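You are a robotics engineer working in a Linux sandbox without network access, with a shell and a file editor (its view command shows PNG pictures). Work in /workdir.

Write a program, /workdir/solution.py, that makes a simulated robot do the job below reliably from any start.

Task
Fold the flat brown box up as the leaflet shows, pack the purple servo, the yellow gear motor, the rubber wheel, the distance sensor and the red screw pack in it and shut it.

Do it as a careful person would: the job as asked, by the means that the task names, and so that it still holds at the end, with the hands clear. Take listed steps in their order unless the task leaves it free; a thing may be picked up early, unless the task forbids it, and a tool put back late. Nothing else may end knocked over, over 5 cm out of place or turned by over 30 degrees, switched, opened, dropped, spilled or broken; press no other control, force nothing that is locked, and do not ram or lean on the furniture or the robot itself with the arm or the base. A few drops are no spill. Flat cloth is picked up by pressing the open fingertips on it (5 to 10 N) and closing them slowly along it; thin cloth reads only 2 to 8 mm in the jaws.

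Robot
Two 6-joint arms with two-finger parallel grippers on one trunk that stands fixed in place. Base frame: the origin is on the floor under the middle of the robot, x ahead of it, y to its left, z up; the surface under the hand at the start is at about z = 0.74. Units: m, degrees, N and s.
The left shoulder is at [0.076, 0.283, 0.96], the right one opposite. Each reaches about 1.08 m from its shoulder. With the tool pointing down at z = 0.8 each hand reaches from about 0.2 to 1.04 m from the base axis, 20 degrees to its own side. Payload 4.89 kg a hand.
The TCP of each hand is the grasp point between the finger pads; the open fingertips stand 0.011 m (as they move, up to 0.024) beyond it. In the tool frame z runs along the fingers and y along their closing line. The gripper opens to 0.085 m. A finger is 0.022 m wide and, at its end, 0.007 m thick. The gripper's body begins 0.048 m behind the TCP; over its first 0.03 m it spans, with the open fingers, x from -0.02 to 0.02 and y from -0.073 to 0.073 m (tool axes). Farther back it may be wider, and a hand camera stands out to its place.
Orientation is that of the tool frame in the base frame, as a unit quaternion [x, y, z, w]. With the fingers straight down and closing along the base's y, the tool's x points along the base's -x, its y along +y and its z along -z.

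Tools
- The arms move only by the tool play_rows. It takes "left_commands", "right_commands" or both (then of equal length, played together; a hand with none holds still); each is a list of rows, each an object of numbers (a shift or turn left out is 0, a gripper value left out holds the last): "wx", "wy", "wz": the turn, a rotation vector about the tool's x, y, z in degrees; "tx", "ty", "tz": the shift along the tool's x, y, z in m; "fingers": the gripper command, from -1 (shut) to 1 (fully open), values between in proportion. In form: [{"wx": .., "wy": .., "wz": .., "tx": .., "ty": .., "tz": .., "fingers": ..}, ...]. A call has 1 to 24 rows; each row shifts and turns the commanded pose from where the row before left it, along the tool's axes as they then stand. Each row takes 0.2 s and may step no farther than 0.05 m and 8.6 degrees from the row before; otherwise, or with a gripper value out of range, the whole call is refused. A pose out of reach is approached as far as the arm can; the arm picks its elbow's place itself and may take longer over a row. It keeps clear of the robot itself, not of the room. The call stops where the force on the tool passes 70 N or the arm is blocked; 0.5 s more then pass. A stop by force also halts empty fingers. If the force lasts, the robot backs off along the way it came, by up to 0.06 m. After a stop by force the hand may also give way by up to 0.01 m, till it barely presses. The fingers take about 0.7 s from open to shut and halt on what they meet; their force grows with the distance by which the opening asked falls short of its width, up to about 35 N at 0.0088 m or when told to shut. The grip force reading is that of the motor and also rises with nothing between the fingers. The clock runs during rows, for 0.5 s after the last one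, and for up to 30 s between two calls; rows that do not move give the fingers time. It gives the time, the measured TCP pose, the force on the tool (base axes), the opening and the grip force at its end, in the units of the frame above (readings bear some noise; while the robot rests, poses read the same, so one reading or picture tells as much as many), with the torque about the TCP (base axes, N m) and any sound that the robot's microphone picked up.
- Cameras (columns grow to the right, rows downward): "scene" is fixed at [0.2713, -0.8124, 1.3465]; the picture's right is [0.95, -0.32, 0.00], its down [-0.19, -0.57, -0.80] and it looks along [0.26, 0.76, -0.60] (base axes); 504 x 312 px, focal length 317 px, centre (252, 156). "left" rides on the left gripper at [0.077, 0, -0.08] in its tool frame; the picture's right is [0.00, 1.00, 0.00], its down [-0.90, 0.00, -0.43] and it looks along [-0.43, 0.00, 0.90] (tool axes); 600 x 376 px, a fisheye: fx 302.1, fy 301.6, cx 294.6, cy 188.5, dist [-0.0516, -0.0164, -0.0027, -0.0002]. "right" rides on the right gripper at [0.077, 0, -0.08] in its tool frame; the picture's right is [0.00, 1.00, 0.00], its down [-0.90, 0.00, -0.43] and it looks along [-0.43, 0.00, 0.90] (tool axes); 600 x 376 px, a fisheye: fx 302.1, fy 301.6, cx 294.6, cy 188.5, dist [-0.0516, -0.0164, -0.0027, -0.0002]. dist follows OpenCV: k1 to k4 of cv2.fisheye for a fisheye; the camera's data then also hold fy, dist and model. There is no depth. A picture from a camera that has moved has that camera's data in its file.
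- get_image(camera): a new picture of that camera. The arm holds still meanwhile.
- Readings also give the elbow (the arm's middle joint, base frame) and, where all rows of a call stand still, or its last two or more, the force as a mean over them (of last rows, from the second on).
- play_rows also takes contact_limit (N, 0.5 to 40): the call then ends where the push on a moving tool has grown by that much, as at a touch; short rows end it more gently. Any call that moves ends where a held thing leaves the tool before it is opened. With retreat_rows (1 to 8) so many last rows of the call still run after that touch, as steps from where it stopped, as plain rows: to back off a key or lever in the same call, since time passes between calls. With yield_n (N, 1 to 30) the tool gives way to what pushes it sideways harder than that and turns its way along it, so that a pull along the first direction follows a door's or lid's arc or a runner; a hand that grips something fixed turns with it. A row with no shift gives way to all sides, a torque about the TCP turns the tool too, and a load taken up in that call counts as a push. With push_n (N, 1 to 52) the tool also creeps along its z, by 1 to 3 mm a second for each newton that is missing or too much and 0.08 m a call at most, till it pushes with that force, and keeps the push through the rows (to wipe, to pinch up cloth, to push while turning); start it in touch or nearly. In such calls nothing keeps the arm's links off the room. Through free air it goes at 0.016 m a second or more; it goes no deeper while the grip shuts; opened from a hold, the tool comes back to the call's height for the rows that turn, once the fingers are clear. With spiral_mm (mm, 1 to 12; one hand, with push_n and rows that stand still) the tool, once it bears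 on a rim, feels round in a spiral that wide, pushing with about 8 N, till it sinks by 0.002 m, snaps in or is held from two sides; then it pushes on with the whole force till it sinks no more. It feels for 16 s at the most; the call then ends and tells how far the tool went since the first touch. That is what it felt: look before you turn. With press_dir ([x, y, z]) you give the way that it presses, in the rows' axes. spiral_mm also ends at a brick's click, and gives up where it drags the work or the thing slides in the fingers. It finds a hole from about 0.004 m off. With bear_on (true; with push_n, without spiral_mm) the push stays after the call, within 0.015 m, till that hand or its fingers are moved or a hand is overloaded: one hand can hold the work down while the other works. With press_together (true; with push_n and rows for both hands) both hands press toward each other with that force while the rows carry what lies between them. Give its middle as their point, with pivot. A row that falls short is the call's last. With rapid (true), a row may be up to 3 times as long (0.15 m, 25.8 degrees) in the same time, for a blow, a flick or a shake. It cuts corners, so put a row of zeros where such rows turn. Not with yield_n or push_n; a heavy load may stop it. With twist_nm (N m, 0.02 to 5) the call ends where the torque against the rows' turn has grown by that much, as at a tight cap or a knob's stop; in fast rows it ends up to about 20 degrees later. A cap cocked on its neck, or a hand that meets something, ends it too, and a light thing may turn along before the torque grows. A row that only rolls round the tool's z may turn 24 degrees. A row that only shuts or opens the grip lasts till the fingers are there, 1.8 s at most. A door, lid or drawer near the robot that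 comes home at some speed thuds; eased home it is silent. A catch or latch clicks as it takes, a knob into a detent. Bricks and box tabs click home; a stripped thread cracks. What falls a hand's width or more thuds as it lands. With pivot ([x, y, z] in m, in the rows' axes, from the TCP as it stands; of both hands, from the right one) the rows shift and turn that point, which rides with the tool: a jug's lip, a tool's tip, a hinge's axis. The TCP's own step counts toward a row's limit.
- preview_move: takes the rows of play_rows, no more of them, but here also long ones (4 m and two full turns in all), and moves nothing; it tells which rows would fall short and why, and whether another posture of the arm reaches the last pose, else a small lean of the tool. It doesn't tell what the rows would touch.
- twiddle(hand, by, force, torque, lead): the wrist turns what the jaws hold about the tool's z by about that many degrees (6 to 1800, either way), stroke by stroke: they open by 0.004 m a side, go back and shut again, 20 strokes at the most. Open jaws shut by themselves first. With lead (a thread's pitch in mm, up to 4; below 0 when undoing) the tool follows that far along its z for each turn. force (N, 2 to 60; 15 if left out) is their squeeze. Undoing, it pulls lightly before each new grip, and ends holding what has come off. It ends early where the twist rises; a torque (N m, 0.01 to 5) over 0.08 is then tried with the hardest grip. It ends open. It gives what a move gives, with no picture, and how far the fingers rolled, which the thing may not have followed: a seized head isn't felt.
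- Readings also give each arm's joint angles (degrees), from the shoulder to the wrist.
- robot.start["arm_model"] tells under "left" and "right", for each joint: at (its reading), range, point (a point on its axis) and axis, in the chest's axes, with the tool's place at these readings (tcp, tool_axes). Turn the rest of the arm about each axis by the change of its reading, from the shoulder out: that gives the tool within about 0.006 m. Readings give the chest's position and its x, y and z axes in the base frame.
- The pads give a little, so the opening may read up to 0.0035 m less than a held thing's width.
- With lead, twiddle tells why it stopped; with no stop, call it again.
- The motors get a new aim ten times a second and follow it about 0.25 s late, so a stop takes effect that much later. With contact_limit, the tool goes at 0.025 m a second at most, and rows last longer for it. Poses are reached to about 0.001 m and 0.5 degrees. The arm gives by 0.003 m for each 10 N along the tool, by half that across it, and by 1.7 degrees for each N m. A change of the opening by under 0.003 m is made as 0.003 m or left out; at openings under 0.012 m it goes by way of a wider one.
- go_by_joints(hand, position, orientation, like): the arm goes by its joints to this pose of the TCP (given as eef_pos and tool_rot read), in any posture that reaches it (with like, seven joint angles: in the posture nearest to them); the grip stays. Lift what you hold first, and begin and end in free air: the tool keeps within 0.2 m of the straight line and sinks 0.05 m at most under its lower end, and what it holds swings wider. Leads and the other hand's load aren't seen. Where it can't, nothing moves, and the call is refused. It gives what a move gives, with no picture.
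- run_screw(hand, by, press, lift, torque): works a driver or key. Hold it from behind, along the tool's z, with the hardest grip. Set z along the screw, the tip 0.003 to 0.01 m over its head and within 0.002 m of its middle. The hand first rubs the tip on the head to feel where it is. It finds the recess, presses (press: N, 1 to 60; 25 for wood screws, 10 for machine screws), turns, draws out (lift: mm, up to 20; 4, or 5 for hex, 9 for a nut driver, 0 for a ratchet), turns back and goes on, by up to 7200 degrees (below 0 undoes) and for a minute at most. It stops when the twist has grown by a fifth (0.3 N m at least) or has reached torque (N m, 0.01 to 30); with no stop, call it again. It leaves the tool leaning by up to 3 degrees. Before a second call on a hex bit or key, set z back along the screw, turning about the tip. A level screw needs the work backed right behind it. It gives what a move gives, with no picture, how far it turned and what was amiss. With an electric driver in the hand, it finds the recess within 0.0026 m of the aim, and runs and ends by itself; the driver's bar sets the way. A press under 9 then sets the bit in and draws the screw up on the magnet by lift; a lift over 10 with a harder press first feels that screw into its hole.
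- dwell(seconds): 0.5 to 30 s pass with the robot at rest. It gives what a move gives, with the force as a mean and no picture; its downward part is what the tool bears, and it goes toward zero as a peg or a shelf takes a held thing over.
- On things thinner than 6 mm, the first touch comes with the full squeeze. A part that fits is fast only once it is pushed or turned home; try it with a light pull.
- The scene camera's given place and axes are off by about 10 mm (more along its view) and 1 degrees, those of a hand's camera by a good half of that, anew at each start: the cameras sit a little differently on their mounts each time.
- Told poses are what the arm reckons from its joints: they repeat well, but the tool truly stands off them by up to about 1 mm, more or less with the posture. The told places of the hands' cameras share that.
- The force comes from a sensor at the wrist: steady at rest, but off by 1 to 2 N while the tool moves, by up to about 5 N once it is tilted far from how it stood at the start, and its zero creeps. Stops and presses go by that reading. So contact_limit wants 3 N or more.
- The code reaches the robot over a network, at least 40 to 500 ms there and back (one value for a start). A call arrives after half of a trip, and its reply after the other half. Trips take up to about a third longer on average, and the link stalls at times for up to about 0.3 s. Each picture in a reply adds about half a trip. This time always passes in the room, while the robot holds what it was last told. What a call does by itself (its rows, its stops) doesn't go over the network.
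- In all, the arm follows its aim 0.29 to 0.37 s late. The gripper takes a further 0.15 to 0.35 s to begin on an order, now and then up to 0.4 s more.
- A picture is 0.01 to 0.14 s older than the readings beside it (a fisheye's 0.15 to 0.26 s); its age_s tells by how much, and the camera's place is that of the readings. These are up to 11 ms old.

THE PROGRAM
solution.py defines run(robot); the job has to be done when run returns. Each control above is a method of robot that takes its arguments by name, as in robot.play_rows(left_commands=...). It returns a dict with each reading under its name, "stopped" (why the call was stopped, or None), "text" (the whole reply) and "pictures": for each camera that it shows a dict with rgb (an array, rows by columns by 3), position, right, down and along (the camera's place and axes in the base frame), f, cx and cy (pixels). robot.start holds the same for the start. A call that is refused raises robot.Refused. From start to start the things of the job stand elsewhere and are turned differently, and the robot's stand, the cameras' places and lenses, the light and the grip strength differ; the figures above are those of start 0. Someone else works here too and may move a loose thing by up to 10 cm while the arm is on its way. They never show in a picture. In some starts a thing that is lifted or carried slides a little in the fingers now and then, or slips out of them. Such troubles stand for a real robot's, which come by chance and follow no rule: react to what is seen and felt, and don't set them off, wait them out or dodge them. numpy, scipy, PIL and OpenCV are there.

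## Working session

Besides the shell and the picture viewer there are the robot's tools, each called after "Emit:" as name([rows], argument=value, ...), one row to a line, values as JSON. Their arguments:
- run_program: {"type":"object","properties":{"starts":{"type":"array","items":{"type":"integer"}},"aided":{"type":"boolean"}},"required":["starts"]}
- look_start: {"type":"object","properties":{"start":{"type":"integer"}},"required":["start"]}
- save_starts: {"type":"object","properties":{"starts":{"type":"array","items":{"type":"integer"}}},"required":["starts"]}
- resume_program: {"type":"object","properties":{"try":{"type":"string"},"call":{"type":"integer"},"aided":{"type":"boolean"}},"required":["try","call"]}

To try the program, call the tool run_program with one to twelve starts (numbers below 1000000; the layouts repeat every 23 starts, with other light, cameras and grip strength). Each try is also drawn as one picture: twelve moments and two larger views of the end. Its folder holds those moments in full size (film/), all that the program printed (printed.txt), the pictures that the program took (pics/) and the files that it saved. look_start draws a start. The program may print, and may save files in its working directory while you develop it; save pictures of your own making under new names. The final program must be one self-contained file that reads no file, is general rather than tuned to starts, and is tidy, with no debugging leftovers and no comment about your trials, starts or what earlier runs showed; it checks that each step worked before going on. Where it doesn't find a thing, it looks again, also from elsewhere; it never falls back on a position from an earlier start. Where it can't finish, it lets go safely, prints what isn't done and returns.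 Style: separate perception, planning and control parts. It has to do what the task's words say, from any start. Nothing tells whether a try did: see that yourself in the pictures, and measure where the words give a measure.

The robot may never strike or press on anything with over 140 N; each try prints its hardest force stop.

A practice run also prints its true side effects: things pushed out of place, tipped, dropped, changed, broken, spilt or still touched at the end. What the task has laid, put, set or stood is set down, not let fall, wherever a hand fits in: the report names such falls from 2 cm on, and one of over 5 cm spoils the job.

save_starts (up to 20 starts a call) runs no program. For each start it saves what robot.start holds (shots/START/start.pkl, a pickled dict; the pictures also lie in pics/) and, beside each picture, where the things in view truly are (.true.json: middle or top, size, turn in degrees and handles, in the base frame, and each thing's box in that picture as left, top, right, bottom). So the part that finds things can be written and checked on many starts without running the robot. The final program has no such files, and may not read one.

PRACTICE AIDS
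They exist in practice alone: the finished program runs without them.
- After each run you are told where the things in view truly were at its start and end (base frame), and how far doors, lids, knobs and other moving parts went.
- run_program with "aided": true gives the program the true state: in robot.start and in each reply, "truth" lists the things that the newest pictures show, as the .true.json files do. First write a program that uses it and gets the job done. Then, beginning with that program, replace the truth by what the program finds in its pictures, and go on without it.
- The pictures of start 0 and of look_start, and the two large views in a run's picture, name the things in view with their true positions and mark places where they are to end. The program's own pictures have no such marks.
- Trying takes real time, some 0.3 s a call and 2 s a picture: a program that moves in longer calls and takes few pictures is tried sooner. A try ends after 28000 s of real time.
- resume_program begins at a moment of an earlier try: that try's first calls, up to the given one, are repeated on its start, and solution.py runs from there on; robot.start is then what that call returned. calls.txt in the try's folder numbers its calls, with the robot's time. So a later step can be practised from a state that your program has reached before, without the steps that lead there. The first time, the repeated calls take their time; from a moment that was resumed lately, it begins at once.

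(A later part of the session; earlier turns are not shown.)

View /tmp/m.png

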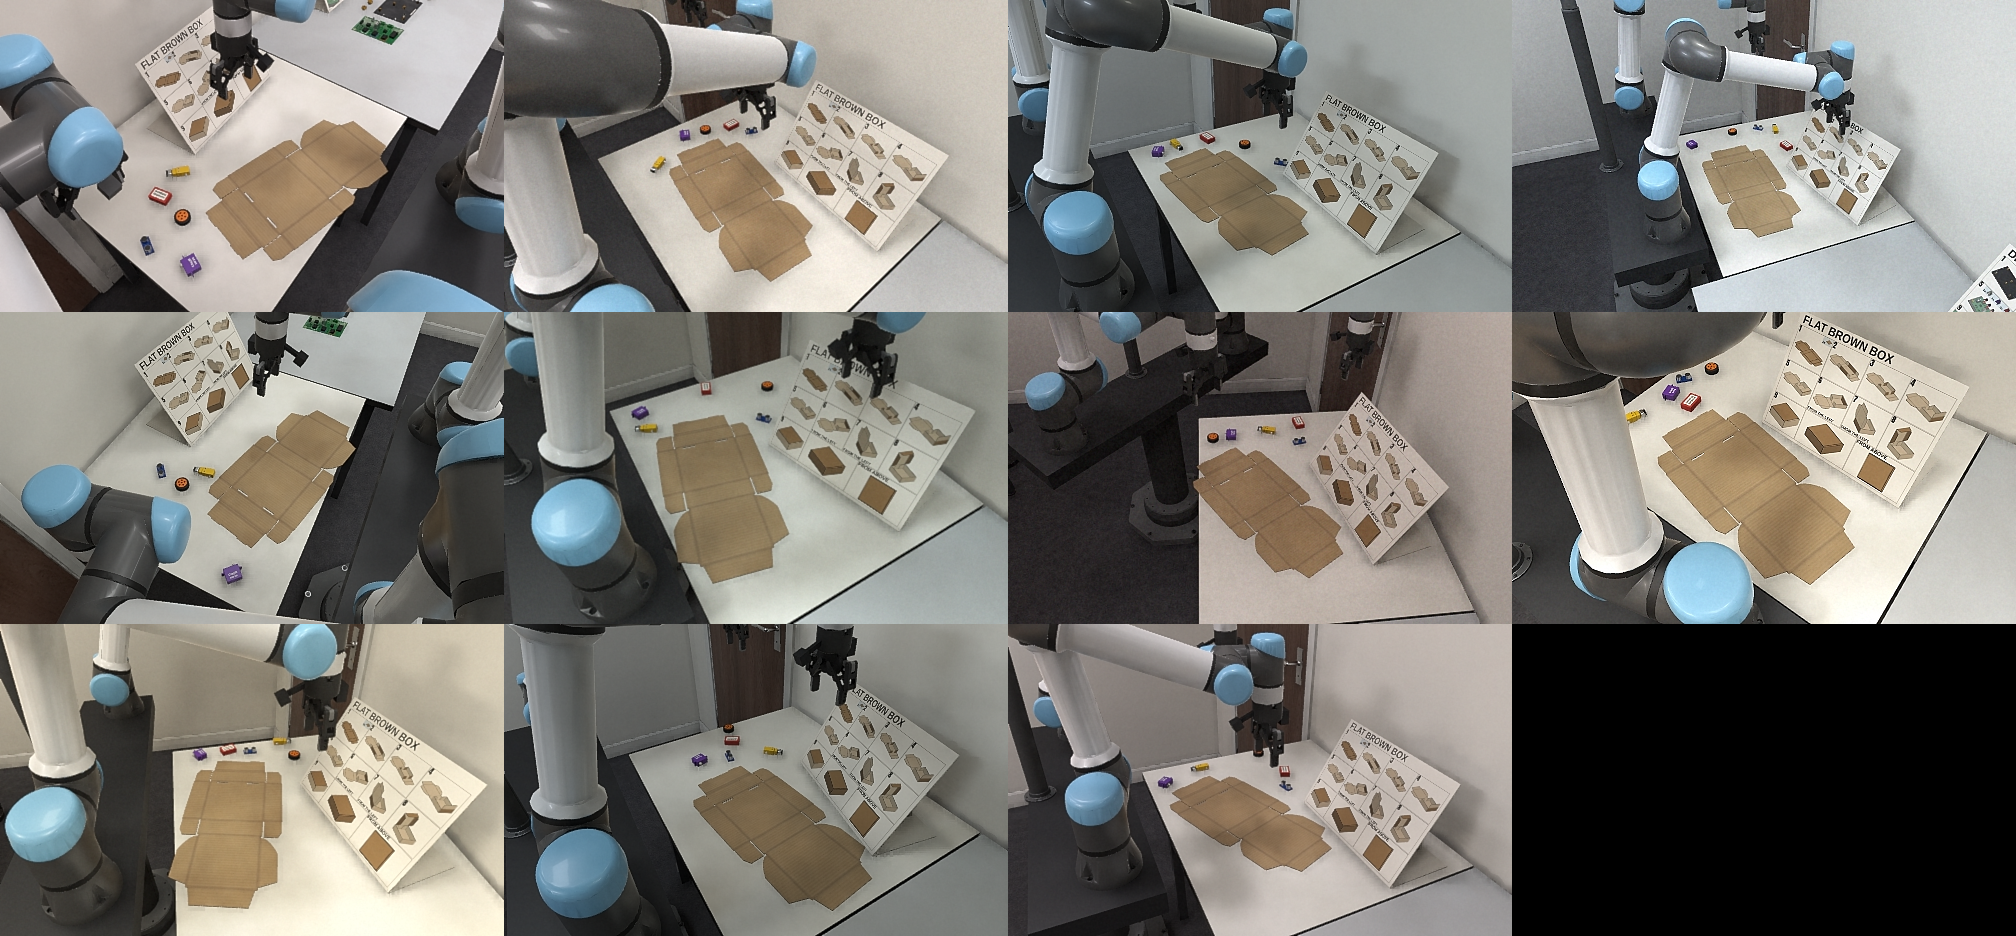

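```bash
mkdir -p /workdir/dev; cd /workdir/dev; cat > base0.py <<'E'
import math, time, pickle, json
import numpy as np
import cv2
from scipy.spatial.transform import Rotation as Rot, Slerp

DOWN = np.array([[-1., 0, 0], [0, 1, 0], [0, 0, -1]])
def rot(axis, deg):
    a = np.array(axis, float); return Rot.from_rotvec(a / np.linalg.norm(a) * math.radians(deg)).as_matrix()
def pose_of(r, h):
    return np.array(r[h + '_eef_pos']), Rot.from_quat(r[h + '_tool_rot']).as_matrix()
def rows_to(p0, R0, p1, R1, step=0.04, turn=8.0, n=None, fingers=None):
    rv = Rot.from_matrix(R0.T @ R1).as_rotvec()
    if n is None:
        n = max(1, math.ceil(np.linalg.norm(p1 - p0) / step), math.ceil(math.degrees(np.linalg.norm(rv)) / turn))
    rows = []; R = R0
    for i in range(n):
        t = R.T @ (p1 - p0) / n; w = np.degrees(rv) / n
        row = dict(tx=t[0], ty=t[1], tz=t[2], wx=w[0], wy=w[1], wz=w[2])
        if fingers is not None: row['fingers'] = fingers
        rows.append({k: float(v) for k, v in row.items()})
        R = R @ Rot.from_rotvec(rv / n).as_matrix()
    return rows
class Bot:
    def __init__(s, robot):
        s.robot = robot; s.r = robot.start
    def pose(s, h): return pose_of(s.r, h)
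    def move(s, h, p, R, step=0.04, fingers=None, **kw):
        p = np.array(p, float)
        rows = rows_to(*s.pose(h), p, R, step=step, fingers=fingers)
        for i in range(0, len(rows), 24):
            s.r = s.robot.play_rows(**{h + '_commands': rows[i:i + 24]}, **kw)
            if s.r['stopped']: print('STOP', s.r['stopped']); break
        q, Q = s.pose(h)
        print(h, 'goal', p.round(4), 'err', ((q - p) * 1000).round(1), 'ang', np.degrees(Rot.from_matrix(R.T @ Q).as_rotvec()).round(1), 'F', s.r[h + '_force'], 't', s.r['t'])
        return s.r
    def pic(s, cam):
        r = s.robot.get_image(camera=cam)
        return r
E
cat > e1.py <<'E'
def run(robot):
    b = Bot(robot)
    print(json.dumps(robot.start.get('truth')))
    b.move('right', [0.5, -0.25, 1.1], DOWN)
    print(b.r['text']); print(b.r.keys())
    r = b.pic('right'); print(r['text']); print(r.keys())
    R = rot([0,1,0], -40) @ DOWN
    b.move('right', [0.62, -0.257, 1.0], R); b.pic('right')
    for y in (-0.15, -0.257, -0.36):
        for x, z in ((0.735,1.0),(0.70,0.925),(0.67,0.87)):
            b.move('right', [x, y, z+0.04], R); b.pic('right')
    b.move('right', [0.55, -0.257, 1.05], R)
    R = rot([0,1,0], 25) @ DOWN
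    for y in (-0.35, -0.2, -0.05):
        b.move('right', [0.48, y, 0.92], R); b.pic('right')
    b.move('right', [0.48, -0.2, 1.1], R); r=b.pic('right')
    print(json.dumps(r.get('truth')))
E
cat base0.py e1.py > ../solution.py
```

```text
(no output)
```

Emit:
run_program(starts=[0], aided=true)

```text
start 0: the program ran to its end; ended at 27 s after 31 calls; force stops 0; side effects: none; picture: runs/003_start0/film.png
truly, at the start (base frame, m): flat brown box middle [0.423, -0.108, 0.741], turned 172.0 degrees; purple servo middle [0.495, 0.162, 0.75], turned 114.0 degrees; flat brown box inside top [0.423, -0.11, 0.743], turned 172.0 degrees; yellow gear motor middle [0.727, 0.214, 0.749], turned 131.0 degrees; rubber wheel middle [0.597, 0.21, 0.749], turned 67.0 degrees; distance sensor middle [0.707, 0.032, 0.749], turned -121.0 degrees; red screw pack middle [0.629, -0.004, 0.749], turned 67.0 degrees; box leaflet middle [0.817, -0.257, 0.873], turned -87.0 degrees; flat brown box left back ear middle [0.519, -0.235, 0.741], turned to 0.0 degrees (shut 90.0, open 0.0); flat brown box left side middle [0.535, -0.124, 0.741], turned to -0.0 degrees (shut 90.0, open 0.0); flat brown box left lid wing middle [0.494, -0.345, 0.741], turned to 0.0 degrees (shut 90.0, open 0.0); flat brown box left front ear middle [0.551, -0.013, 0.741], turned to -0.0 degrees (shut 90.0, open 0.0); flat brown box back wall middle [0.407, -0.221, 0.741], turned to -0.0 degrees (shut 90.0, open 0.0); flat brown box lid middle [0.392, -0.327, 0.741], turned to 0.0 degrees (shut 90.0, open 0.0); flat brown box inner wall middle [0.447, 0.063, 0.741], turned to -0.0 degrees (shut 90.0, open 0.0); flat brown box lid flap middle [0.378, -0.43, 0.741], turned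 to 0.0 degrees (shut 90.0, open 0.0)
truly, at the end (base frame, m): flat brown box middle [0.423, -0.108, 0.741], turned 172.0 degrees; purple servo middle [0.495, 0.162, 0.75], turned 114.0 degrees; flat brown box inside top [0.423, -0.11, 0.743], turned 172.0 degrees; yellow gear motor middle [0.727, 0.214, 0.749], turned 131.0 degrees; rubber wheel middle [0.597, 0.21, 0.749], turned 67.0 degrees; distance sensor middle [0.707, 0.032, 0.749], turned -121.0 degrees; red screw pack middle [0.629, -0.004, 0.749], turned 67.0 degrees; flat brown box left back ear middle [0.519, -0.235, 0.741], turned to 0.0 degrees (shut 90.0, open 0.0); flat brown box back wall middle [0.407, -0.221, 0.741], turned to -0.0 degrees (shut 90.0, open 0.0); flat brown box left side middle [0.535, -0.124, 0.741], turned to -0.0 degrees (shut 90.0, open 0.0); flat brown box left lid wing middle [0.494, -0.345, 0.741], turned to 0.0 degrees (shut 90.0, open 0.0); flat brown box lid middle [0.392, -0.327, 0.741], turned to 0.0 degrees (shut 90.0, open 0.0); flat brown box right back ear middle [0.296, -0.204, 0.741], turned to 0.0 degrees (shut 90.0, open 0.0); flat brown box left front ear middle [0.551, -0.013, 0.741], turned to -0.0 degrees (shut 90.0, open 0.0); flat brown box right side middle [0.311, -0.093, 0.741], turned to -0.0 degrees (shut 90.0, open 0.0); flat brown box front wall middle [0.439, 0.004, 0.741], turned to -0.0 degrees (shut 90.0, open 0.0)
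truly, parts that move: flat brown box left back ear turns from 90 (shut) to 0 (open) degrees: 0 at the start, 0 to 0 on the way, 0 at the end; flat brown box left side turns from 90 (shut) to 0 (open) degrees: -0 at the start, -0 to -0 on the way, -0 at the end; flat brown box left lid wing turns from 90 (shut) to 0 (open) degrees: 0 at the start, 0 to 0 on the way, 0 at the end; flat brown box left front ear turns from 90 (shut) to 0 (open) degrees: -0 at the start, -0 to -0 on the way, -0 at the end; flat brown box back wall turns from 90 (shut) to 0 (open) degrees: -0 at the start, -0 to -0 on the way, -0 at the end; flat brown box lid turns from 90 (shut) to 0 (open) degrees: 0 at the start, 0 to 0 on the way, 0 at the end; flat brown box inner wall turns from 90 (shut) to 0 (open) degrees: -0 at the start, -0 to -0 on the way, -0 at the end; flat brown box lid flap turns from 90 (shut) to 0 (open) degrees: 0 at the start, 0 to 0 on the way, 0 at the end
1, 0.743], "size": [0.146, 0.136], "yaw": 172.0}, {"name": "yellow gear motor", "centre": [0.727, 0.214, 0.749], "size": [0.065, 0.036, 0.019], "yaw": 131.0, "tilt": 0, "foot_top_z": [0.74, 0.759]}, {"name": "rubber wheel", "centre": [0.597, 0.21, 0.749], "size": [0.041, 0.041, 0.018], "yaw": 67.0, "tilt": 0, "foot_top_z": [0.74, 0.758]}, {"name": "distance sensor", "centre": [0.707, 0.032, 0.749], "size": [0.046, 0.022, 0.018], "yaw": -121.0, "tilt": 0, "foot_top_z": [0.74, 0.758]}, {"name": "red screw pack", "centre": [0.629, -0.004, 0.749], "size": [0.052, 0.034, 0.018], "yaw": 67.0, "tilt": 0, "foot_top_z": [0.74, 0.758]}, {"name": "flat brown box left back ear", "centre": [0.519, -0.235, 0.741], "handles": [[0.506, -0.256, 0.741]], "moves": "turns", "axis": [-0.99, 0.14, 0.0], "pivot": [0.524, -0.206, 0.741], "now":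 0.0, "shut_open": [90.0, 0.0]}, {"name": "flat brown box back wall", "centre": [0.407, -0.221, 0.741], "moves": "turns", "axis": [-0.99, 0.14, 0.0], "pivot": [0.411, -0.194, 0.741], "now": -0.0, "shut_open": [90.0, 0.0]}, {"name": "flat brown box left side", "centre": [0.535, -0.124, 0.741], "moves": "turns", "axis": [-0.14, -0.99, 0.0], "pivot": [0.509, -0.12, 0.741], "now": -0.0, "shut_open": [90.0, 0.0]}, {"name": "flat brown box left lid wing", "centre": [0.494, -0.345, 0.741], "handles": [[0.508, -0.36, 0.741]], "moves": "turns", "axis": [-0.14, -0.99, 0.0], "pivot": [0.474, -0.339, 0.741], "now": 0.0, "shut_open": [90.0, 0.0]}, {"name": "flat brown box lid", "centre": [0.392, -0.327, 0.741], "moves": "turns", "axis": [-0.99, 0.14, 0.0], "pivot": [0.404, -0.247, 0.741], "now": 0.0, "shut_open": [90.0, 0.0]}, {"name": "flat brown box right back ear", "centre": [0.296, -0.204, 0.741], "handles": [[0.297, -0.227, 0.741]], "moves": "turns", "axis": [-0.99, 0.14, 0.0], "pivot": [0.299, -0.175, 0.741], "now": 0.0, "shut_open": [90.0, 0.0]}, {"name": "flat brown box left front ear", "centre": [0.551, -0.013, 0.741], "handles": [[0.543, 0.011, 0.741]], "moves": "turns", "axis": [0.99, -0.14, 0.0], "pivot": [0.547, -0.042, 0.741], "now": -0.0, "shut_open": [90.0, 0.0]}, {"name": "flat brown box right side", "centre": [0.311, -0.093, 0.741], "moves": "turns", "axis": [0.14, 0.99, 0.0], "pivot": [0.337, -0.096, 0.741], "now": -0.0, "shut_open": [90.0, 0.0]}, {"name": "flat brown box front wall", "centre": [0.439, 0.004, 0.741], "moves": "turns", "axis": [0.99, -0.14, 0.0], "pivot": [0.435, -0.023, 0.741], "now": -0.0, "shut_open": [90.0, 0.0]}]
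```

```bash
cd /workdir; ls runs/003_start0 runs/003_start0/*/; cut -c1-300 runs/003_start0/printed.txt; head -8 runs/003_start0/calls.txt | cut -c1-300
```

```text
runs/003_start0:
calls.txt
film
film.png
pics
printed.txt
solution.py

runs/003_start0/film/:
00_0s.png
01_0s.png
02_6s.png
03_6s.png
04_11s.png
05_11s.png
06_17s.png
07_17s.png
08_23s.png
09_23s.png
10_27s.png
11_27s.png

runs/003_start0/pics/:
000_left.json
000_left.png
000_right.json
000_right.png
000_scene.json
000_scene.png
002_right.json
002_right.png
004_right.json
004_right.png
007_right.json
007_right.png
009_right.json
009_right.png
011_right.json
011_right.png
013_right.json
013_right.png
016_right.json
016_right.png
018_right.json
018_right.png
020_right.json
020_right.png
022_right.json
022_right.png
025_right.json
025_right.png
028_right.json
028_right.png
031_right.json
031_right.png
033_right.json
033_right.png
035_right.json
035_right.png
[{"name": "flat brown box", "centre": [0.423, -0.108, 0.741], "size": [0.173, 0.173, 0.003], "yaw": 172.0, "tilt": 0, "foot_top_z": [0.74, 0.743]}, {"name": "purple servo", "centre": [0.495, 0.162, 0.75], "size": [0.054, 0.042, 0.02], "yaw": 114.0, "tilt": 0, "foot_top_z": [0.74, 0.76]}, {"name": "f
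right goal [ 0.5  -0.25  1.1 ] err [-0.3 -0.8 -0.4] ang [ 0.  -0.2  0. ] F [-0.2, 0.1, -0.2] t 1.9
t: 1.9
left_eef_pos: [0.5434, 0.3406, 1.051]
left_tool_rot: [0.0, 1.0, 0.0, 0.0]
left_force: [-0.1, -0.3, -0.4]
left_ft_torque: [0.04, -0.02, -0.01]
left_finger_gap: 0.0853
left_grasp_force: 0.1
left_joint angles: [-6.5, -1.3, 0.0, 104.9, 103.6, 90.0, -6.6]
left_elbow: [0.0509, 0.4122, 1.3851]
right_eef_pos: [0.4997, -0.2508, 1.0996]
right_tool_rot: [0.0, 1.0, 0.0, 0.002]
right_force: [-0.2, 0.1, -0.2]
right_ft_torque: [0.0, -0.02, 0.0]
right_finger_gap: 0.0853
right_grasp_force: 0.0
right_joint angles: [4.5, -5.3, 0.0, 101.4, 96.3, 90.0, 4.5]
right_elbow: [0.021, -0.4159, 1.3828]
right joints allow a turn about the tool's z of: [170.0, -180.0]
chest position: [-0.0001, -0.0001, 0.9599]
chest axes: [[1.0, -0.0001, -0.0001], [0.0001, 1.0, 0.0], [0.0001, 0.0, 1.0]]
dict_keys(['stopped', 'text', 't', 'left_eef_pos', 'left_tool_rot', 'left_force', 'left_ft_torque', 'left_finger_gap', 'left_grasp_force', 'left_joint angles', 'left_elbow', 'right_eef_pos', 'right_tool_rot', 'right_force', 'right_ft_torque', 'right_finger_gap', 'right_grasp_force', 'right_joint ang
taken
dict_keys(['stopped', 'text', 'taken', 'truth', 'pictures'])
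right goal [ 0.62  -0.257  1.   ] err [-0.6  0.4 -0.3] ang [0.  0.5 0.1] F [-1.1, 0.0, 0.6] t 3.6
right goal [ 0.735 -0.15   1.04 ] err [-0.2  0.9  0.5] ang [ 0.1  0.  -0. ] F [-0.9, 0.1, -0.2] t 5.6
right goal [ 0.7   -0.15   0.965] err [ 0.3 -0.7  0.2] ang [ 0.1 -0.1 -0. ] F [-0.6, 0.2, 0.5] t 6.9
right goal [ 0.67 -0.15  0.91] err [-0.2 -0.1  0. ] ang [ 0.1 -0.2 -0. ] F [-0.9, 0.5, 0.1] t 8.1
right goal [ 0.735 -0.257  1.04 ] err [ 0.7 -0.7 -1.2] ang [-0.8  0.3  0.1] F [-1.0, 0.7, -0.1] t 9.9
right goal [ 0.7   -0.257  0.965] err [-0.1  0.4  0.1] ang [ 0.1 -0.1 -0. ] F [-0.3, 0.3, 0.8] t 11.2
right goal [ 0.67  -0.257  0.91 ] err [ 0.3 -0.2  0.5] ang [ 0.1 -0.1 -0. ] F [-0.6, 0.2, 0.1] t 12.4
right goal [ 0.735 -0.36   1.04 ] err [ 0.2 -0.1 -0.5] ang [0.  0.1 0. ] F [-0.5, 0.1, -0.3] t 14.2
right goal [ 0.7   -0.36   0.965] err [-0.1  0.3  0.3] ang [ 0.1 -0.1 -0. ] F [-0.5, 0.3, 0.7] t 15.5
right goal [ 0.67 -0.36  0.91] err [-0.2 -0.5 -0.2] ang [ 0.1 -0.1 -0. ] F [-0.8, 0.4, 0.1] t 16.7
right goal [ 0.55  -0.257  1.05 ] err [0.7 0.  1.1] ang [0.  0.1 0.1] F [-0.4, -0.4, -0.2] t 18.9
right goal [ 0.48 -0.35  0.92] err [-0.4  0.7  0.3] ang [-0.1  0.3 -0. ] F [0.2, -0.3, -0.1] t 21.4
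right goal [ 0.48 -0.2   0.92] err [-0.5  0.6 -0.4] ang [ 0.2 -0.2 -0.1] F [0.2, -0.8, 0.3] t 22.9
right goal [ 0.48 -0.05  0.92] err [ 0.8 -1.1 -0.2] ang [-0.2  0.1  0.2] F [0.3, -0.8, 0.0] t 24.5
right goal [ 0.48 -0.2   1.1 ] err [0.5 0.  0.9] ang [-0.1 -0.  -0. ] F [0.2, -0.6, -0.4] t 26.6
[{"name": "flat brown box", "centre": [0.423, -0.108, 0.741], "size": [0.173, 0.173, 0.003], "yaw": 172.0, "tilt": 0, "foot_top_z": [0.74, 0.743]}, {"name": "purple servo", "centre": [0.495, 0.162, 0.75], "size": [0.054, 0.042, 0.02], "yaw": 114.0, "tilt": 0, "foot_top_z": [0.74, 0.76]}, {"name": "f
1 1.9 s play_rows
2 1.9 s get_image
3 3.6 s play_rows
4 3.7 s get_image
5 5.6 s play_rows
6 5.6 s get_image
7 6.9 s play_rows
8 7.0 s get_image
```

```bash
cd /workdir; cat > dev/mont.py <<'E'
import sys
from PIL import Image, ImageDraw
def mont(files, out, cols=3, scale=1.0, rot=False):
    ims=[Image.open(f).convert('RGB') for f in files]
    if rot: ims=[i.rotate(180) for i in ims]
    ims=[i.resize((int(i.width*scale),int(i.height*scale)),Image.LANCZOS) for i in ims]
    w=max(i.width for i in ims);h=max(i.height for i in ims)
    W=Image.new('RGB',(w*min(cols,len(ims)),h*((len(ims)+cols-1)//cols)))
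    for k,i in enumerate(ims):
        W.paste(i,((k%cols)*w,(k//cols)*h)); ImageDraw.Draw(W).text(((k%cols)*w+3,(k//cols)*h+3),files[k].split('/')[-1],fill=(255,255,0))
    W.save(out)
if __name__=='__main__':
    mont(sys.argv[4:], '/tmp/m.png', int(sys.argv[1]), float(sys.argv[2]), sys.argv[3]=='r')
E
cd runs/003_start0/pics; python3 /workdir/dev/mont.py 3 1 r 007_right.png 016_right.png 022_right.png 009_right.png 018_right.png 025_right.png 011_right.png 013_right.png 004_right.png
```

```text
(no output)
```

View /tmp/m.png

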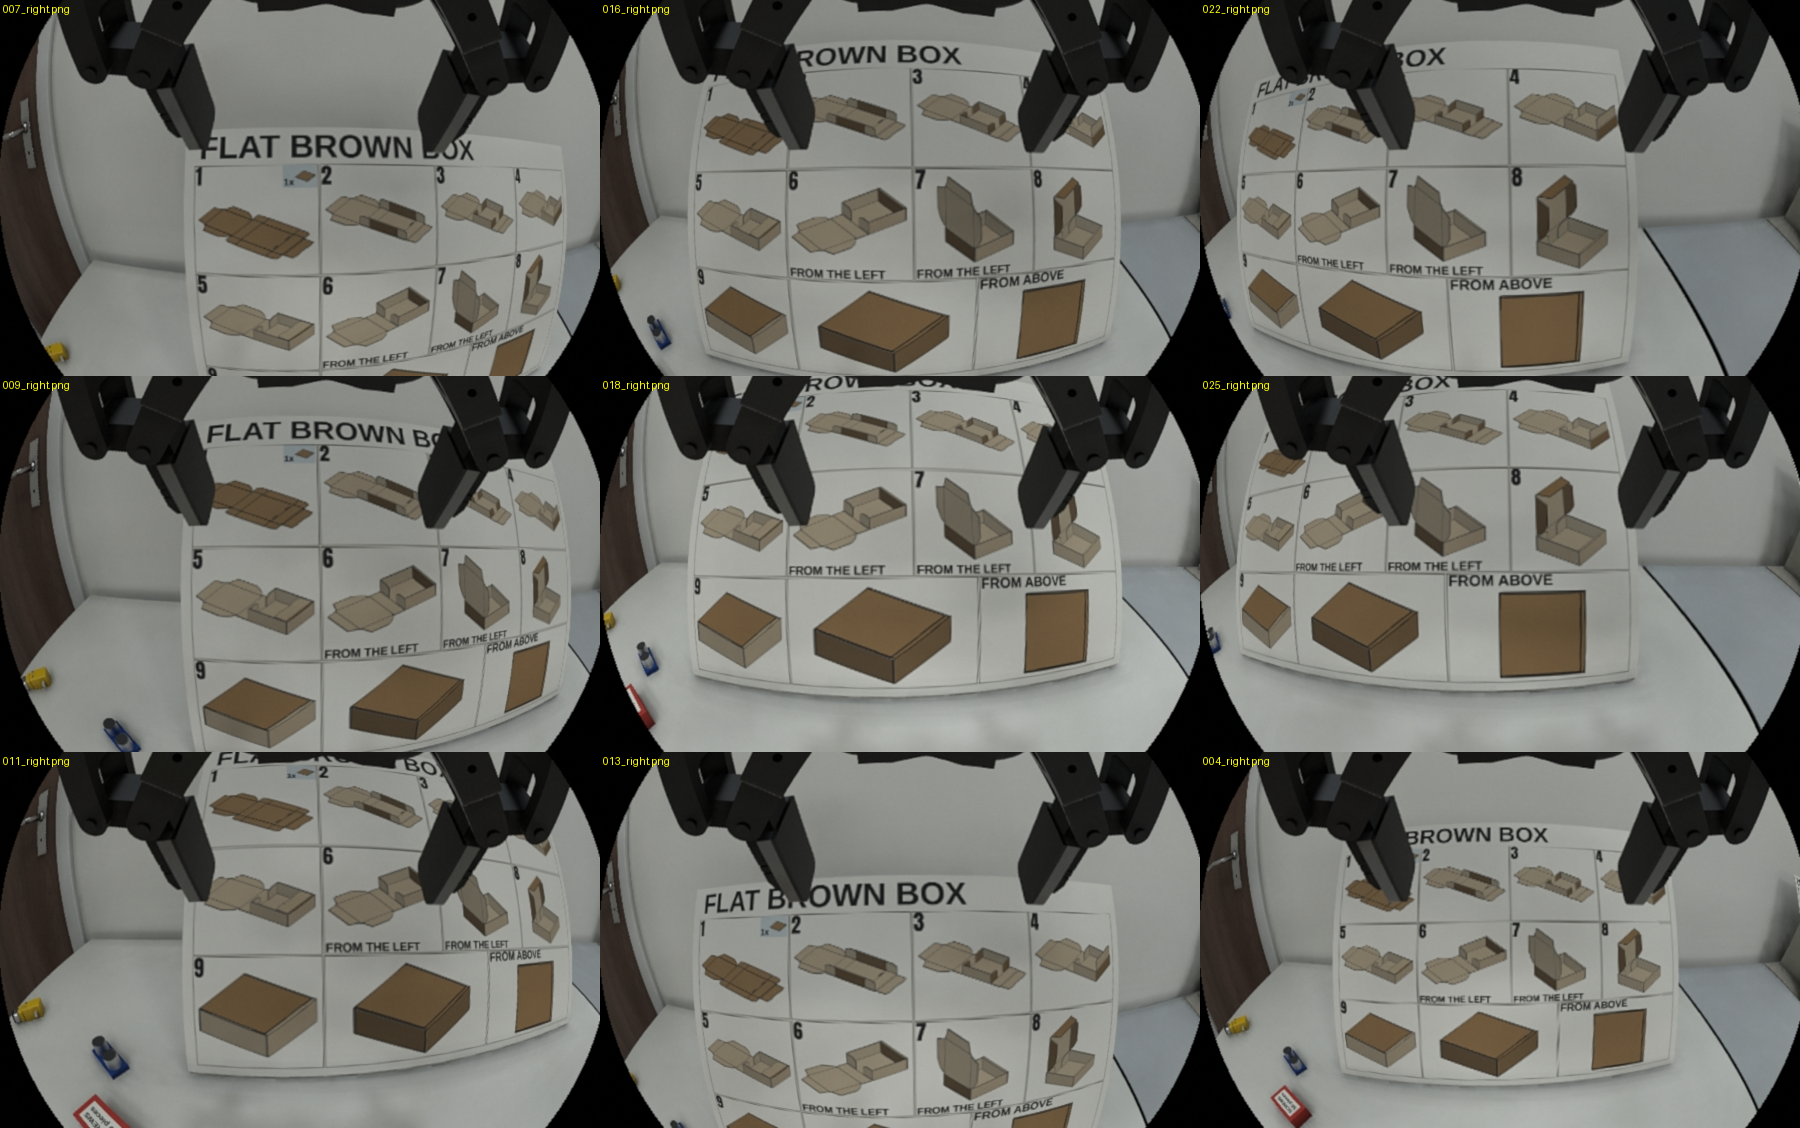

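```bash
cd /workdir/runs/003_start0/pics; python3 -c "
from PIL import Image
a=Image.open('013_right.png').rotate(180).crop((90,150,520,376)).resize((1720,904),Image.LANCZOS)
b=Image.open('016_right.png').rotate(180).crop((90,160,520,376)).resize((1720,864),Image.LANCZOS)
W=Image.new('RGB',(1720,1768));W.paste(a,(0,0));W.paste(b,(0,904));W.save('/tmp/a.png')
"; python3 /workdir/dev/mont.py 2 1.6 n 028_right.png 031_right.png 033_right.png 035_right.png
```

```text
(no output)
```

View /tmp/a.png

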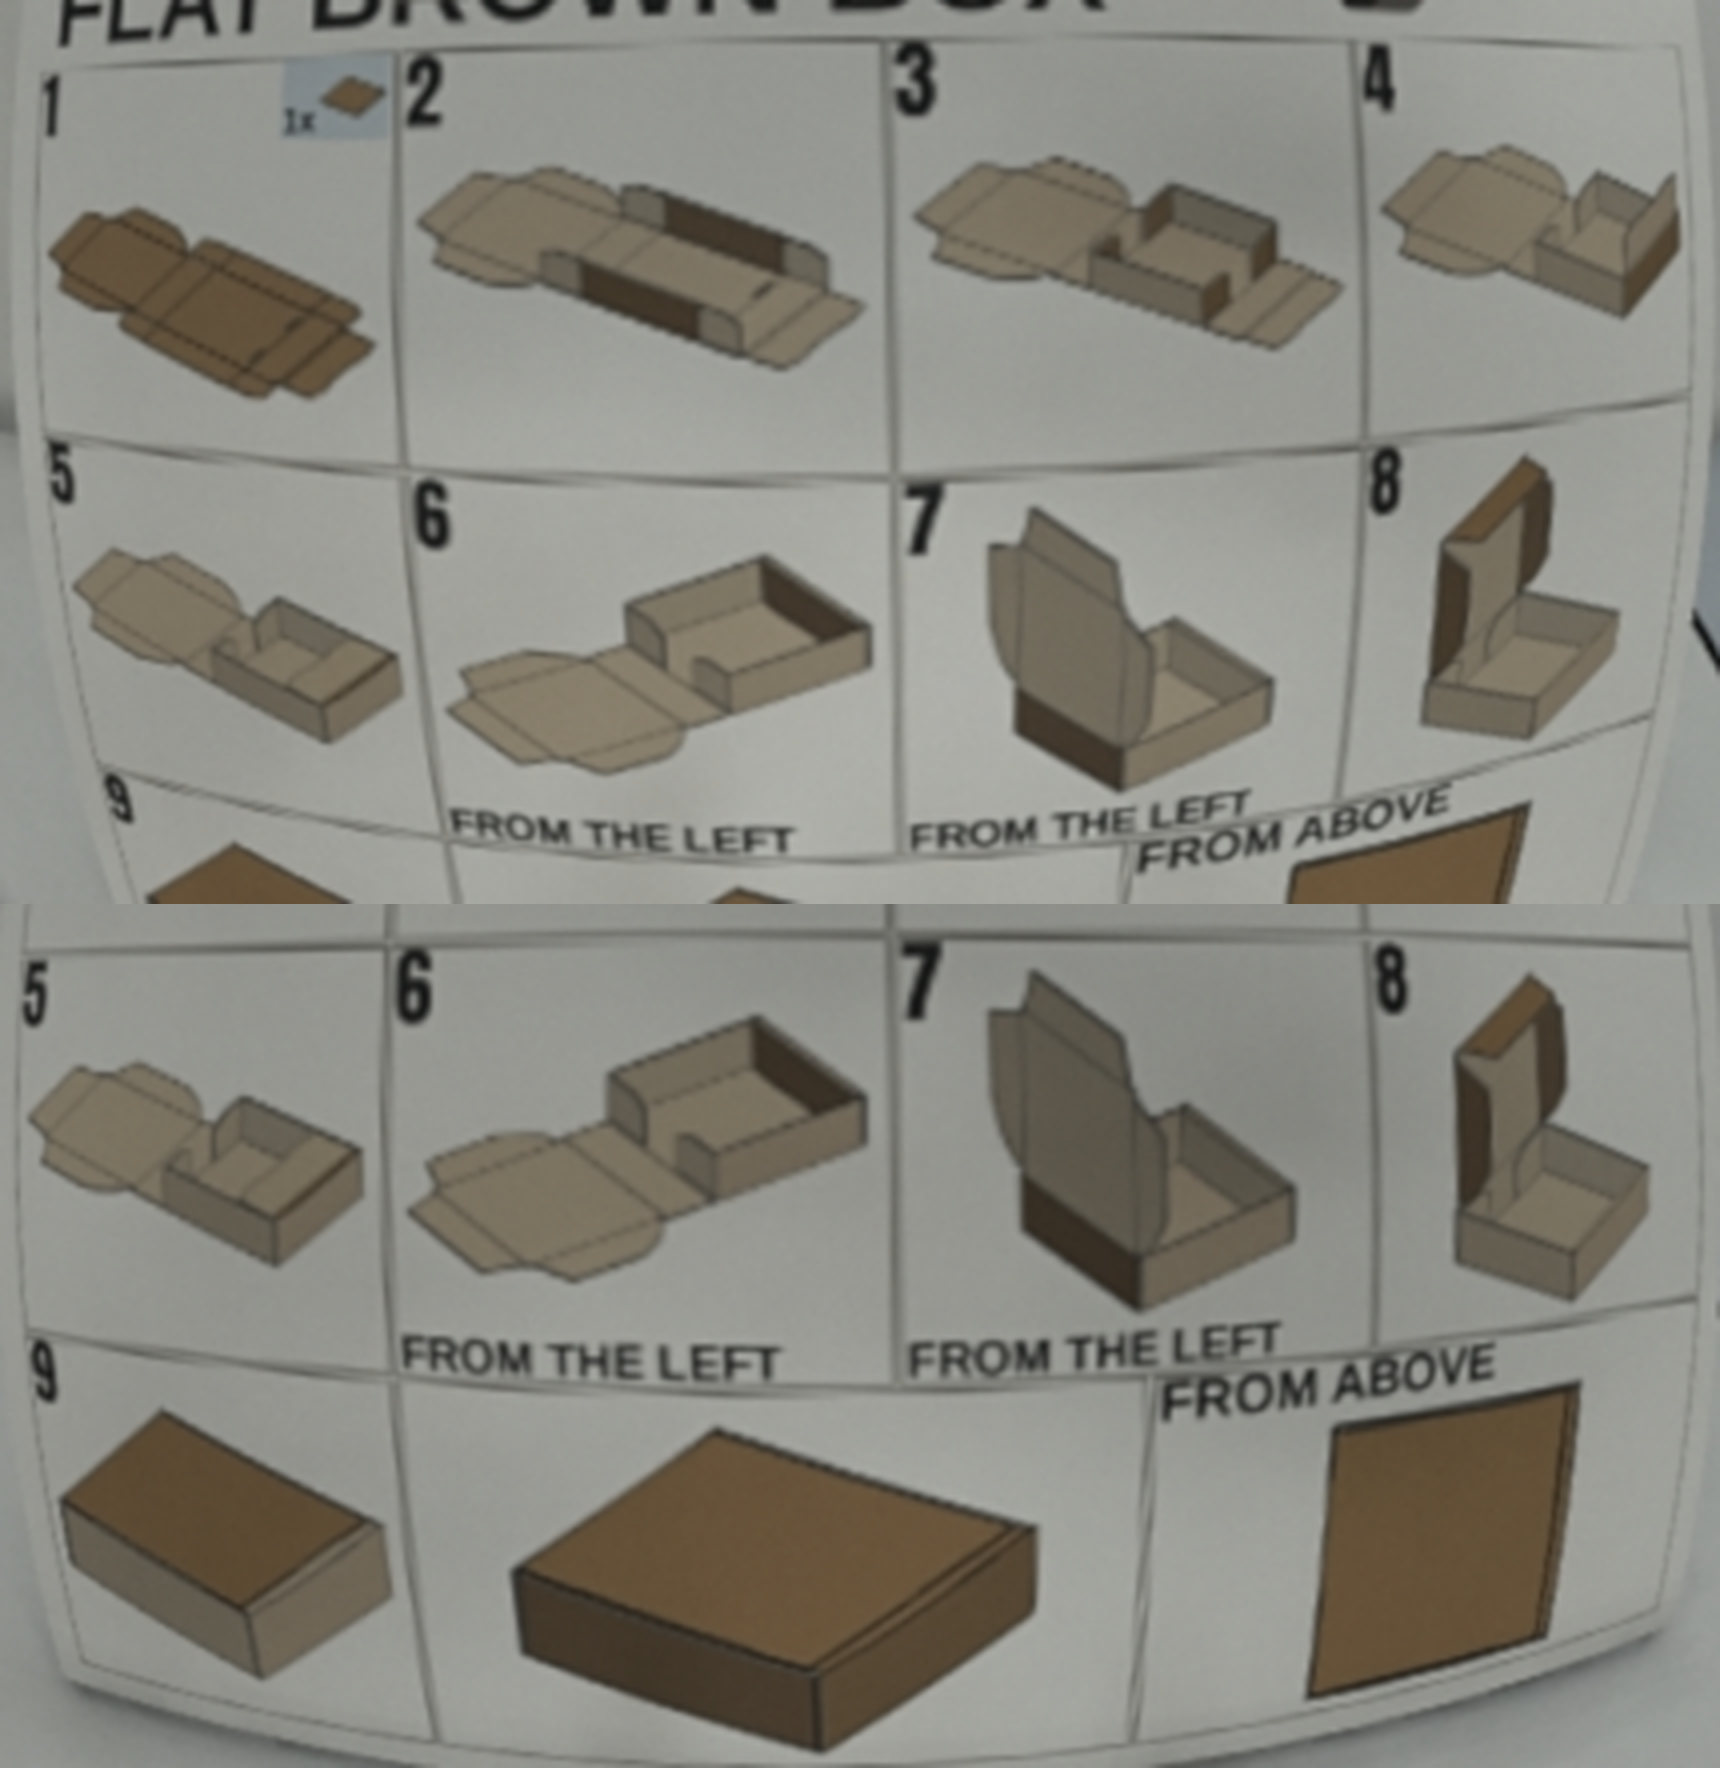

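View /tmp/m.png

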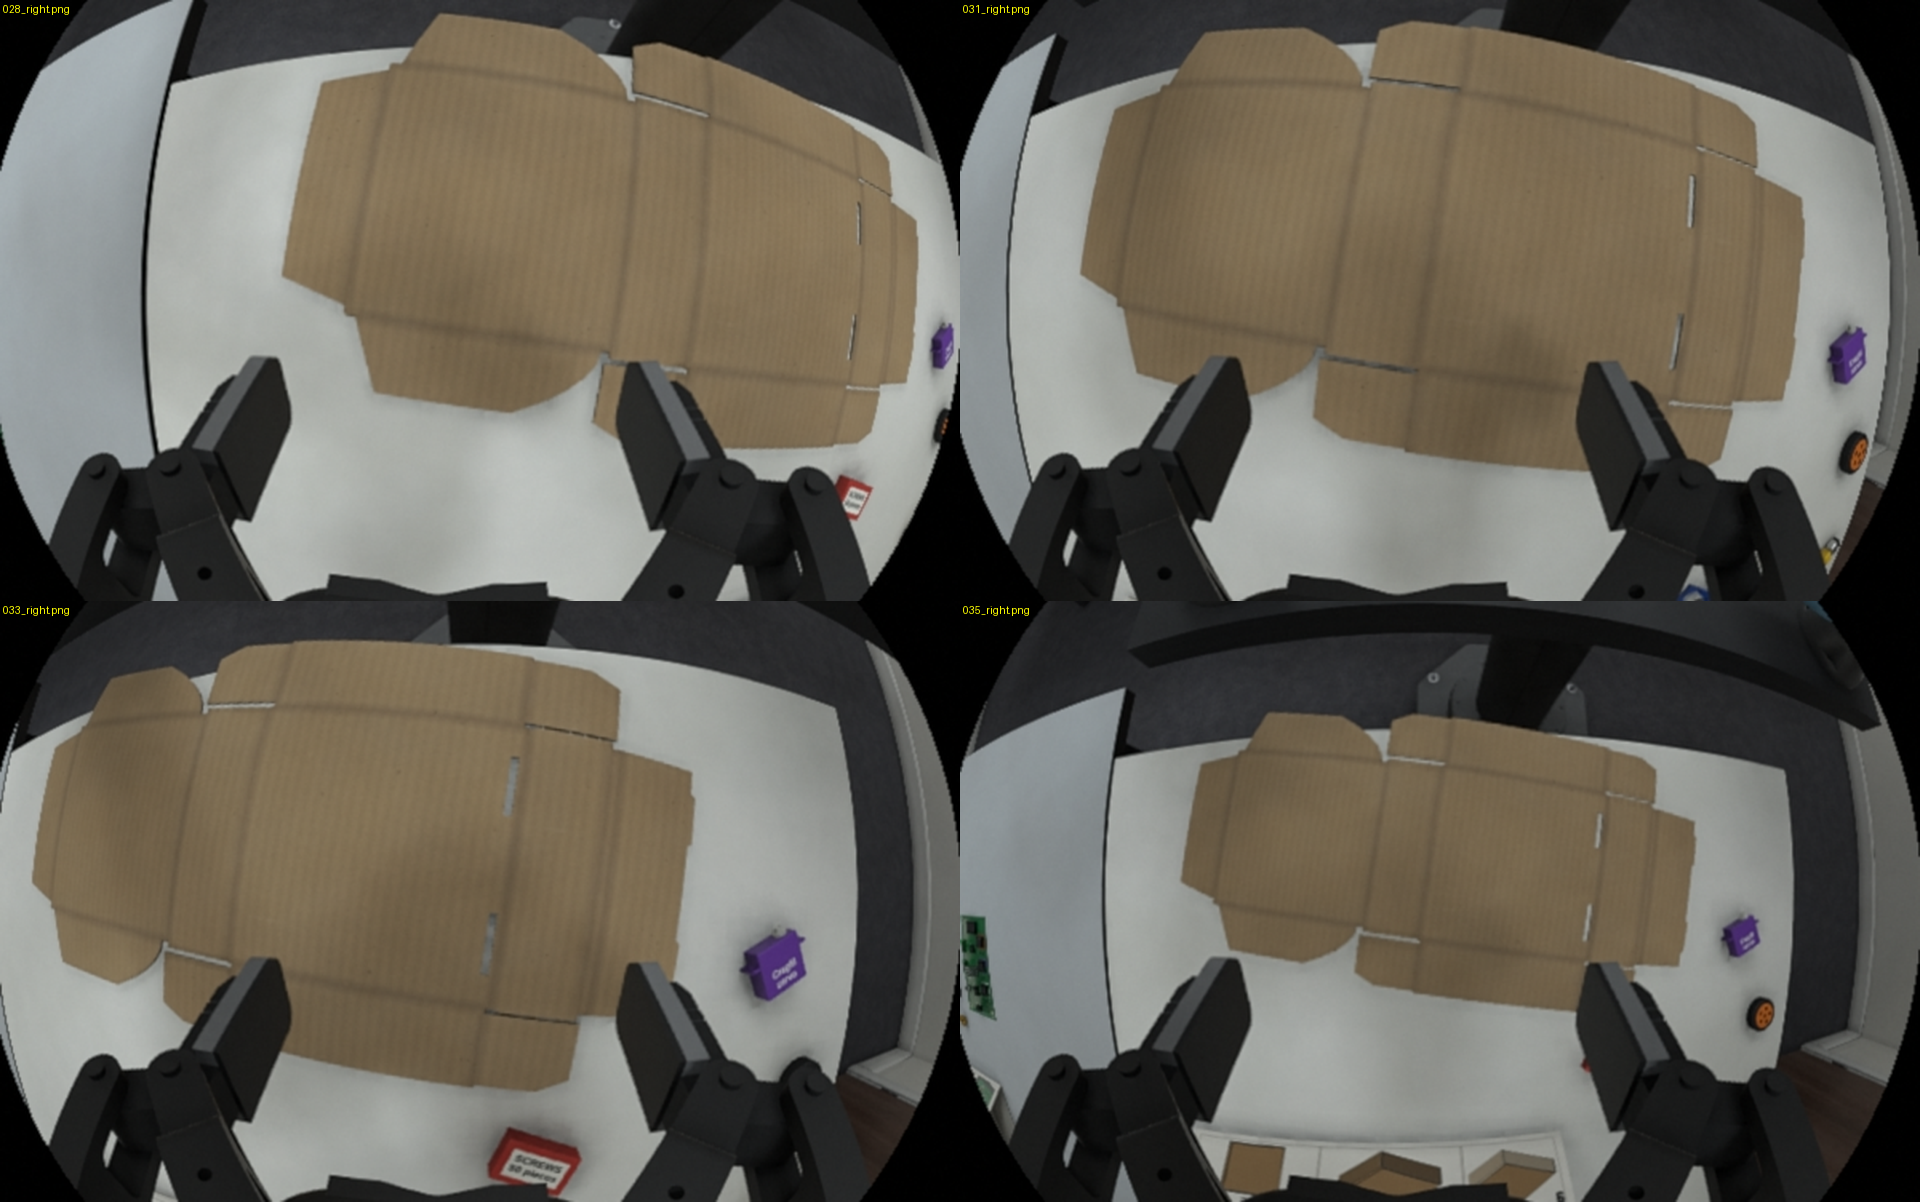

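```bash
cd /workdir/dev; cat > vis0.py <<'E'
import numpy as np, cv2, json, math
def load(path):
    c=json.load(open(path.replace('.png','.json')))
    c={k:(np.array(v) if isinstance(v,list) else v) for k,v in c.items()}
    c['rgb']=cv2.imread(path)[:,:,::-1].copy(); return c
def project(c,P):
    d=np.asarray(P,float)-c['position']
    x=d@c['right'];y=d@c['down'];z=d@c['along']
    if 'dist' in c:
        r=np.hypot(x,y)+1e-12; th=np.arctan2(r,z); k=c['dist']; t2=th*th
        td=th*(1+t2*(k[0]+t2*(k[1]+t2*(k[2]+t2*k[3]))))
        td=np.where(th>1.3,10,td)
        return np.stack([c['f']*td*x/r+c['cx'],c['fy']*td*y/r+c['cy']],-1)
    z=np.maximum(z,1e-3)
    return np.stack([c['f']*x/z+c['cx'],c['f']*y/z+c['cy']],-1)
def rectify(c,org,th,ar,br,z,res):
    # image: columns = b, rows = a
    a=np.arange(ar[0],ar[1],res);b=np.arange(br[0],br[1],res)
    B,A=np.meshgrid(b,a);t=math.radians(th)
    P=np.stack([org[0]+A*math.cos(t)-B*math.sin(t),org[1]+A*math.sin(t)+B*math.cos(t),np.full_like(A,z)],-1)
    uv=project(c,P).astype(np.float32)
    return cv2.remap(c['rgb'],uv[...,0],uv[...,1],cv2.INTER_CUBIC)
E
python3 - <<'E'
import sys; sys.path.insert(0,'/workdir/dev')
from vis0 import *
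ims=[]
for n in ['028','033']:
    c=load(f'/workdir/runs/003_start0/pics/{n}_right.png')
    res=0.00033333
    im=rectify(c,(0.423,-0.108),-8,(-0.15,0.15),(-0.36,0.22),0.743,res).copy()
    im=np.clip(im*1.4,0,255).astype(np.uint8)
    for b in range(-360,220,20):
        x=int((b/1000+0.36)/res); cv2.line(im,(x,0),(x,12),(255,0,0),1); cv2.putText(im,str(b),(x-12,24),0,0.35,(255,0,0))
    for a in range(-140,150,20):
        y=int((a/1000+0.15)/res); cv2.line(im,(0,y),(12,y),(255,0,0),1); cv2.putText(im,str(a),(14,y+4),0,0.35,(255,0,0))
        for b in range(-360,220,20):
            cv2.circle(im,(int((b/1000+0.36)/res),y),1,(255,0,0),-1)
    ims.append(im)
cv2.imwrite('/tmp/a.png',np.vstack(ims)[:,:,::-1])
E
python3 - <<'E'
import json,numpy as np,math
# average pivots in box frame
from collections import defaultdict
D=defaultdict(list)
for s in range(23):
    allt={}
    for c in ['scene','left','right']:
        for t in json.load(open(f'/workdir/shots/{s}/pics/000_{c}.true.json'))['things']: allt[t['name']]=t
    b=allt['flat brown box']; o=np.array(b['centre'][:2])
    # yaw from far pivots
    ref=None
    th=math.radians(b['yaw']-180)
    R=np.array([[math.cos(th),math.sin(th)],[-math.sin(th),math.cos(th)]])
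    for n,t in allt.items():
        if 'pivot' in t and n.startswith('flat'):
            D[n].append(np.r_[R@(np.array(t['pivot'][:2])-o),R@(np.array(t['centre'][:2])-o),R@(np.array(t['handles'][0][:2])-o) if 'handles' in t else [0,0],t['pivot'][2],R@t['axis'][:2]/1000, t['shut_open'][0]/1000])
for n,v in D.items(): print(n[15:].ljust(18),len(v),(np.mean(v,0)*1000).round(1))
E
```

```text
left back ear      22 [ 113.7  -83.3  112.9 -112.6  102.5 -135.1  741.    -1.     0.    90. ]
left side          21 [ 8.650e+01  1.000e-01  1.133e+02  0.000e+00  0.000e+00  0.000e+00
  7.410e+02  0.000e+00 -1.000e+00  9.000e+01]
left lid wing      20 [  81.8 -221.4  102.4 -224.7  118.8 -237.2  741.    -0.    -1.    90. ]
left front ear     19 [113.9  83.1 113.  112.6 102.6 135.2 741.    1.    0.   90. ]
back wall          20 [-1.000e-01 -8.650e+01 -1.000e-01 -1.133e+02  0.000e+00  0.000e+00
  7.410e+02 -1.000e+00  0.000e+00  9.000e+01]
lid                17 [-2.000e-01 -1.397e+02 -5.000e-01 -2.213e+02  0.000e+00  0.000e+00
  7.410e+02 -1.000e+00  0.000e+00  9.000e+01]
inner wall         9 [  0.  146.3  -0.  172.3  -0.  190.6 741.    1.   -0.   90. ]
lid flap           10 [-6.000e-01 -3.027e+02 -7.000e-01 -3.247e+02 -5.000e-01 -3.398e+02
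  7.410e+02 -1.000e+00  0.000e+00  9.000e+01]
right lid wing     4 [ -83.3 -221.2 -103.9 -224.4 -120.4 -236.6  741.     0.     1.    90. ]
right back ear     8 [-113.8  -83.1 -113.4 -112.4 -109.1 -135.   741.    -1.     0.    90. ]
right side         4 [-8.670e+01 -1.000e-01 -1.135e+02  2.000e-01  0.000e+00  0.000e+00
  7.410e+02  0.000e+00  1.000e+00  9.000e+01]
right front ear    4 [-113.6   83.7 -113.   112.8 -108.2  135.5  741.     1.    -0.    90. ]
front wall         11 [-2.000e-01  8.650e+01 -3.000e-01  1.134e+02  0.000e+00  0.000e+00
  7.410e+02  1.000e+00  0.000e+00  9.000e+01]
wall top           5 [-3.000e-01  1.400e+02 -2.000e-01  1.431e+02  0.000e+00  0.000e+00
  7.410e+02  1.000e+00  0.000e+00  9.000e+01]
```

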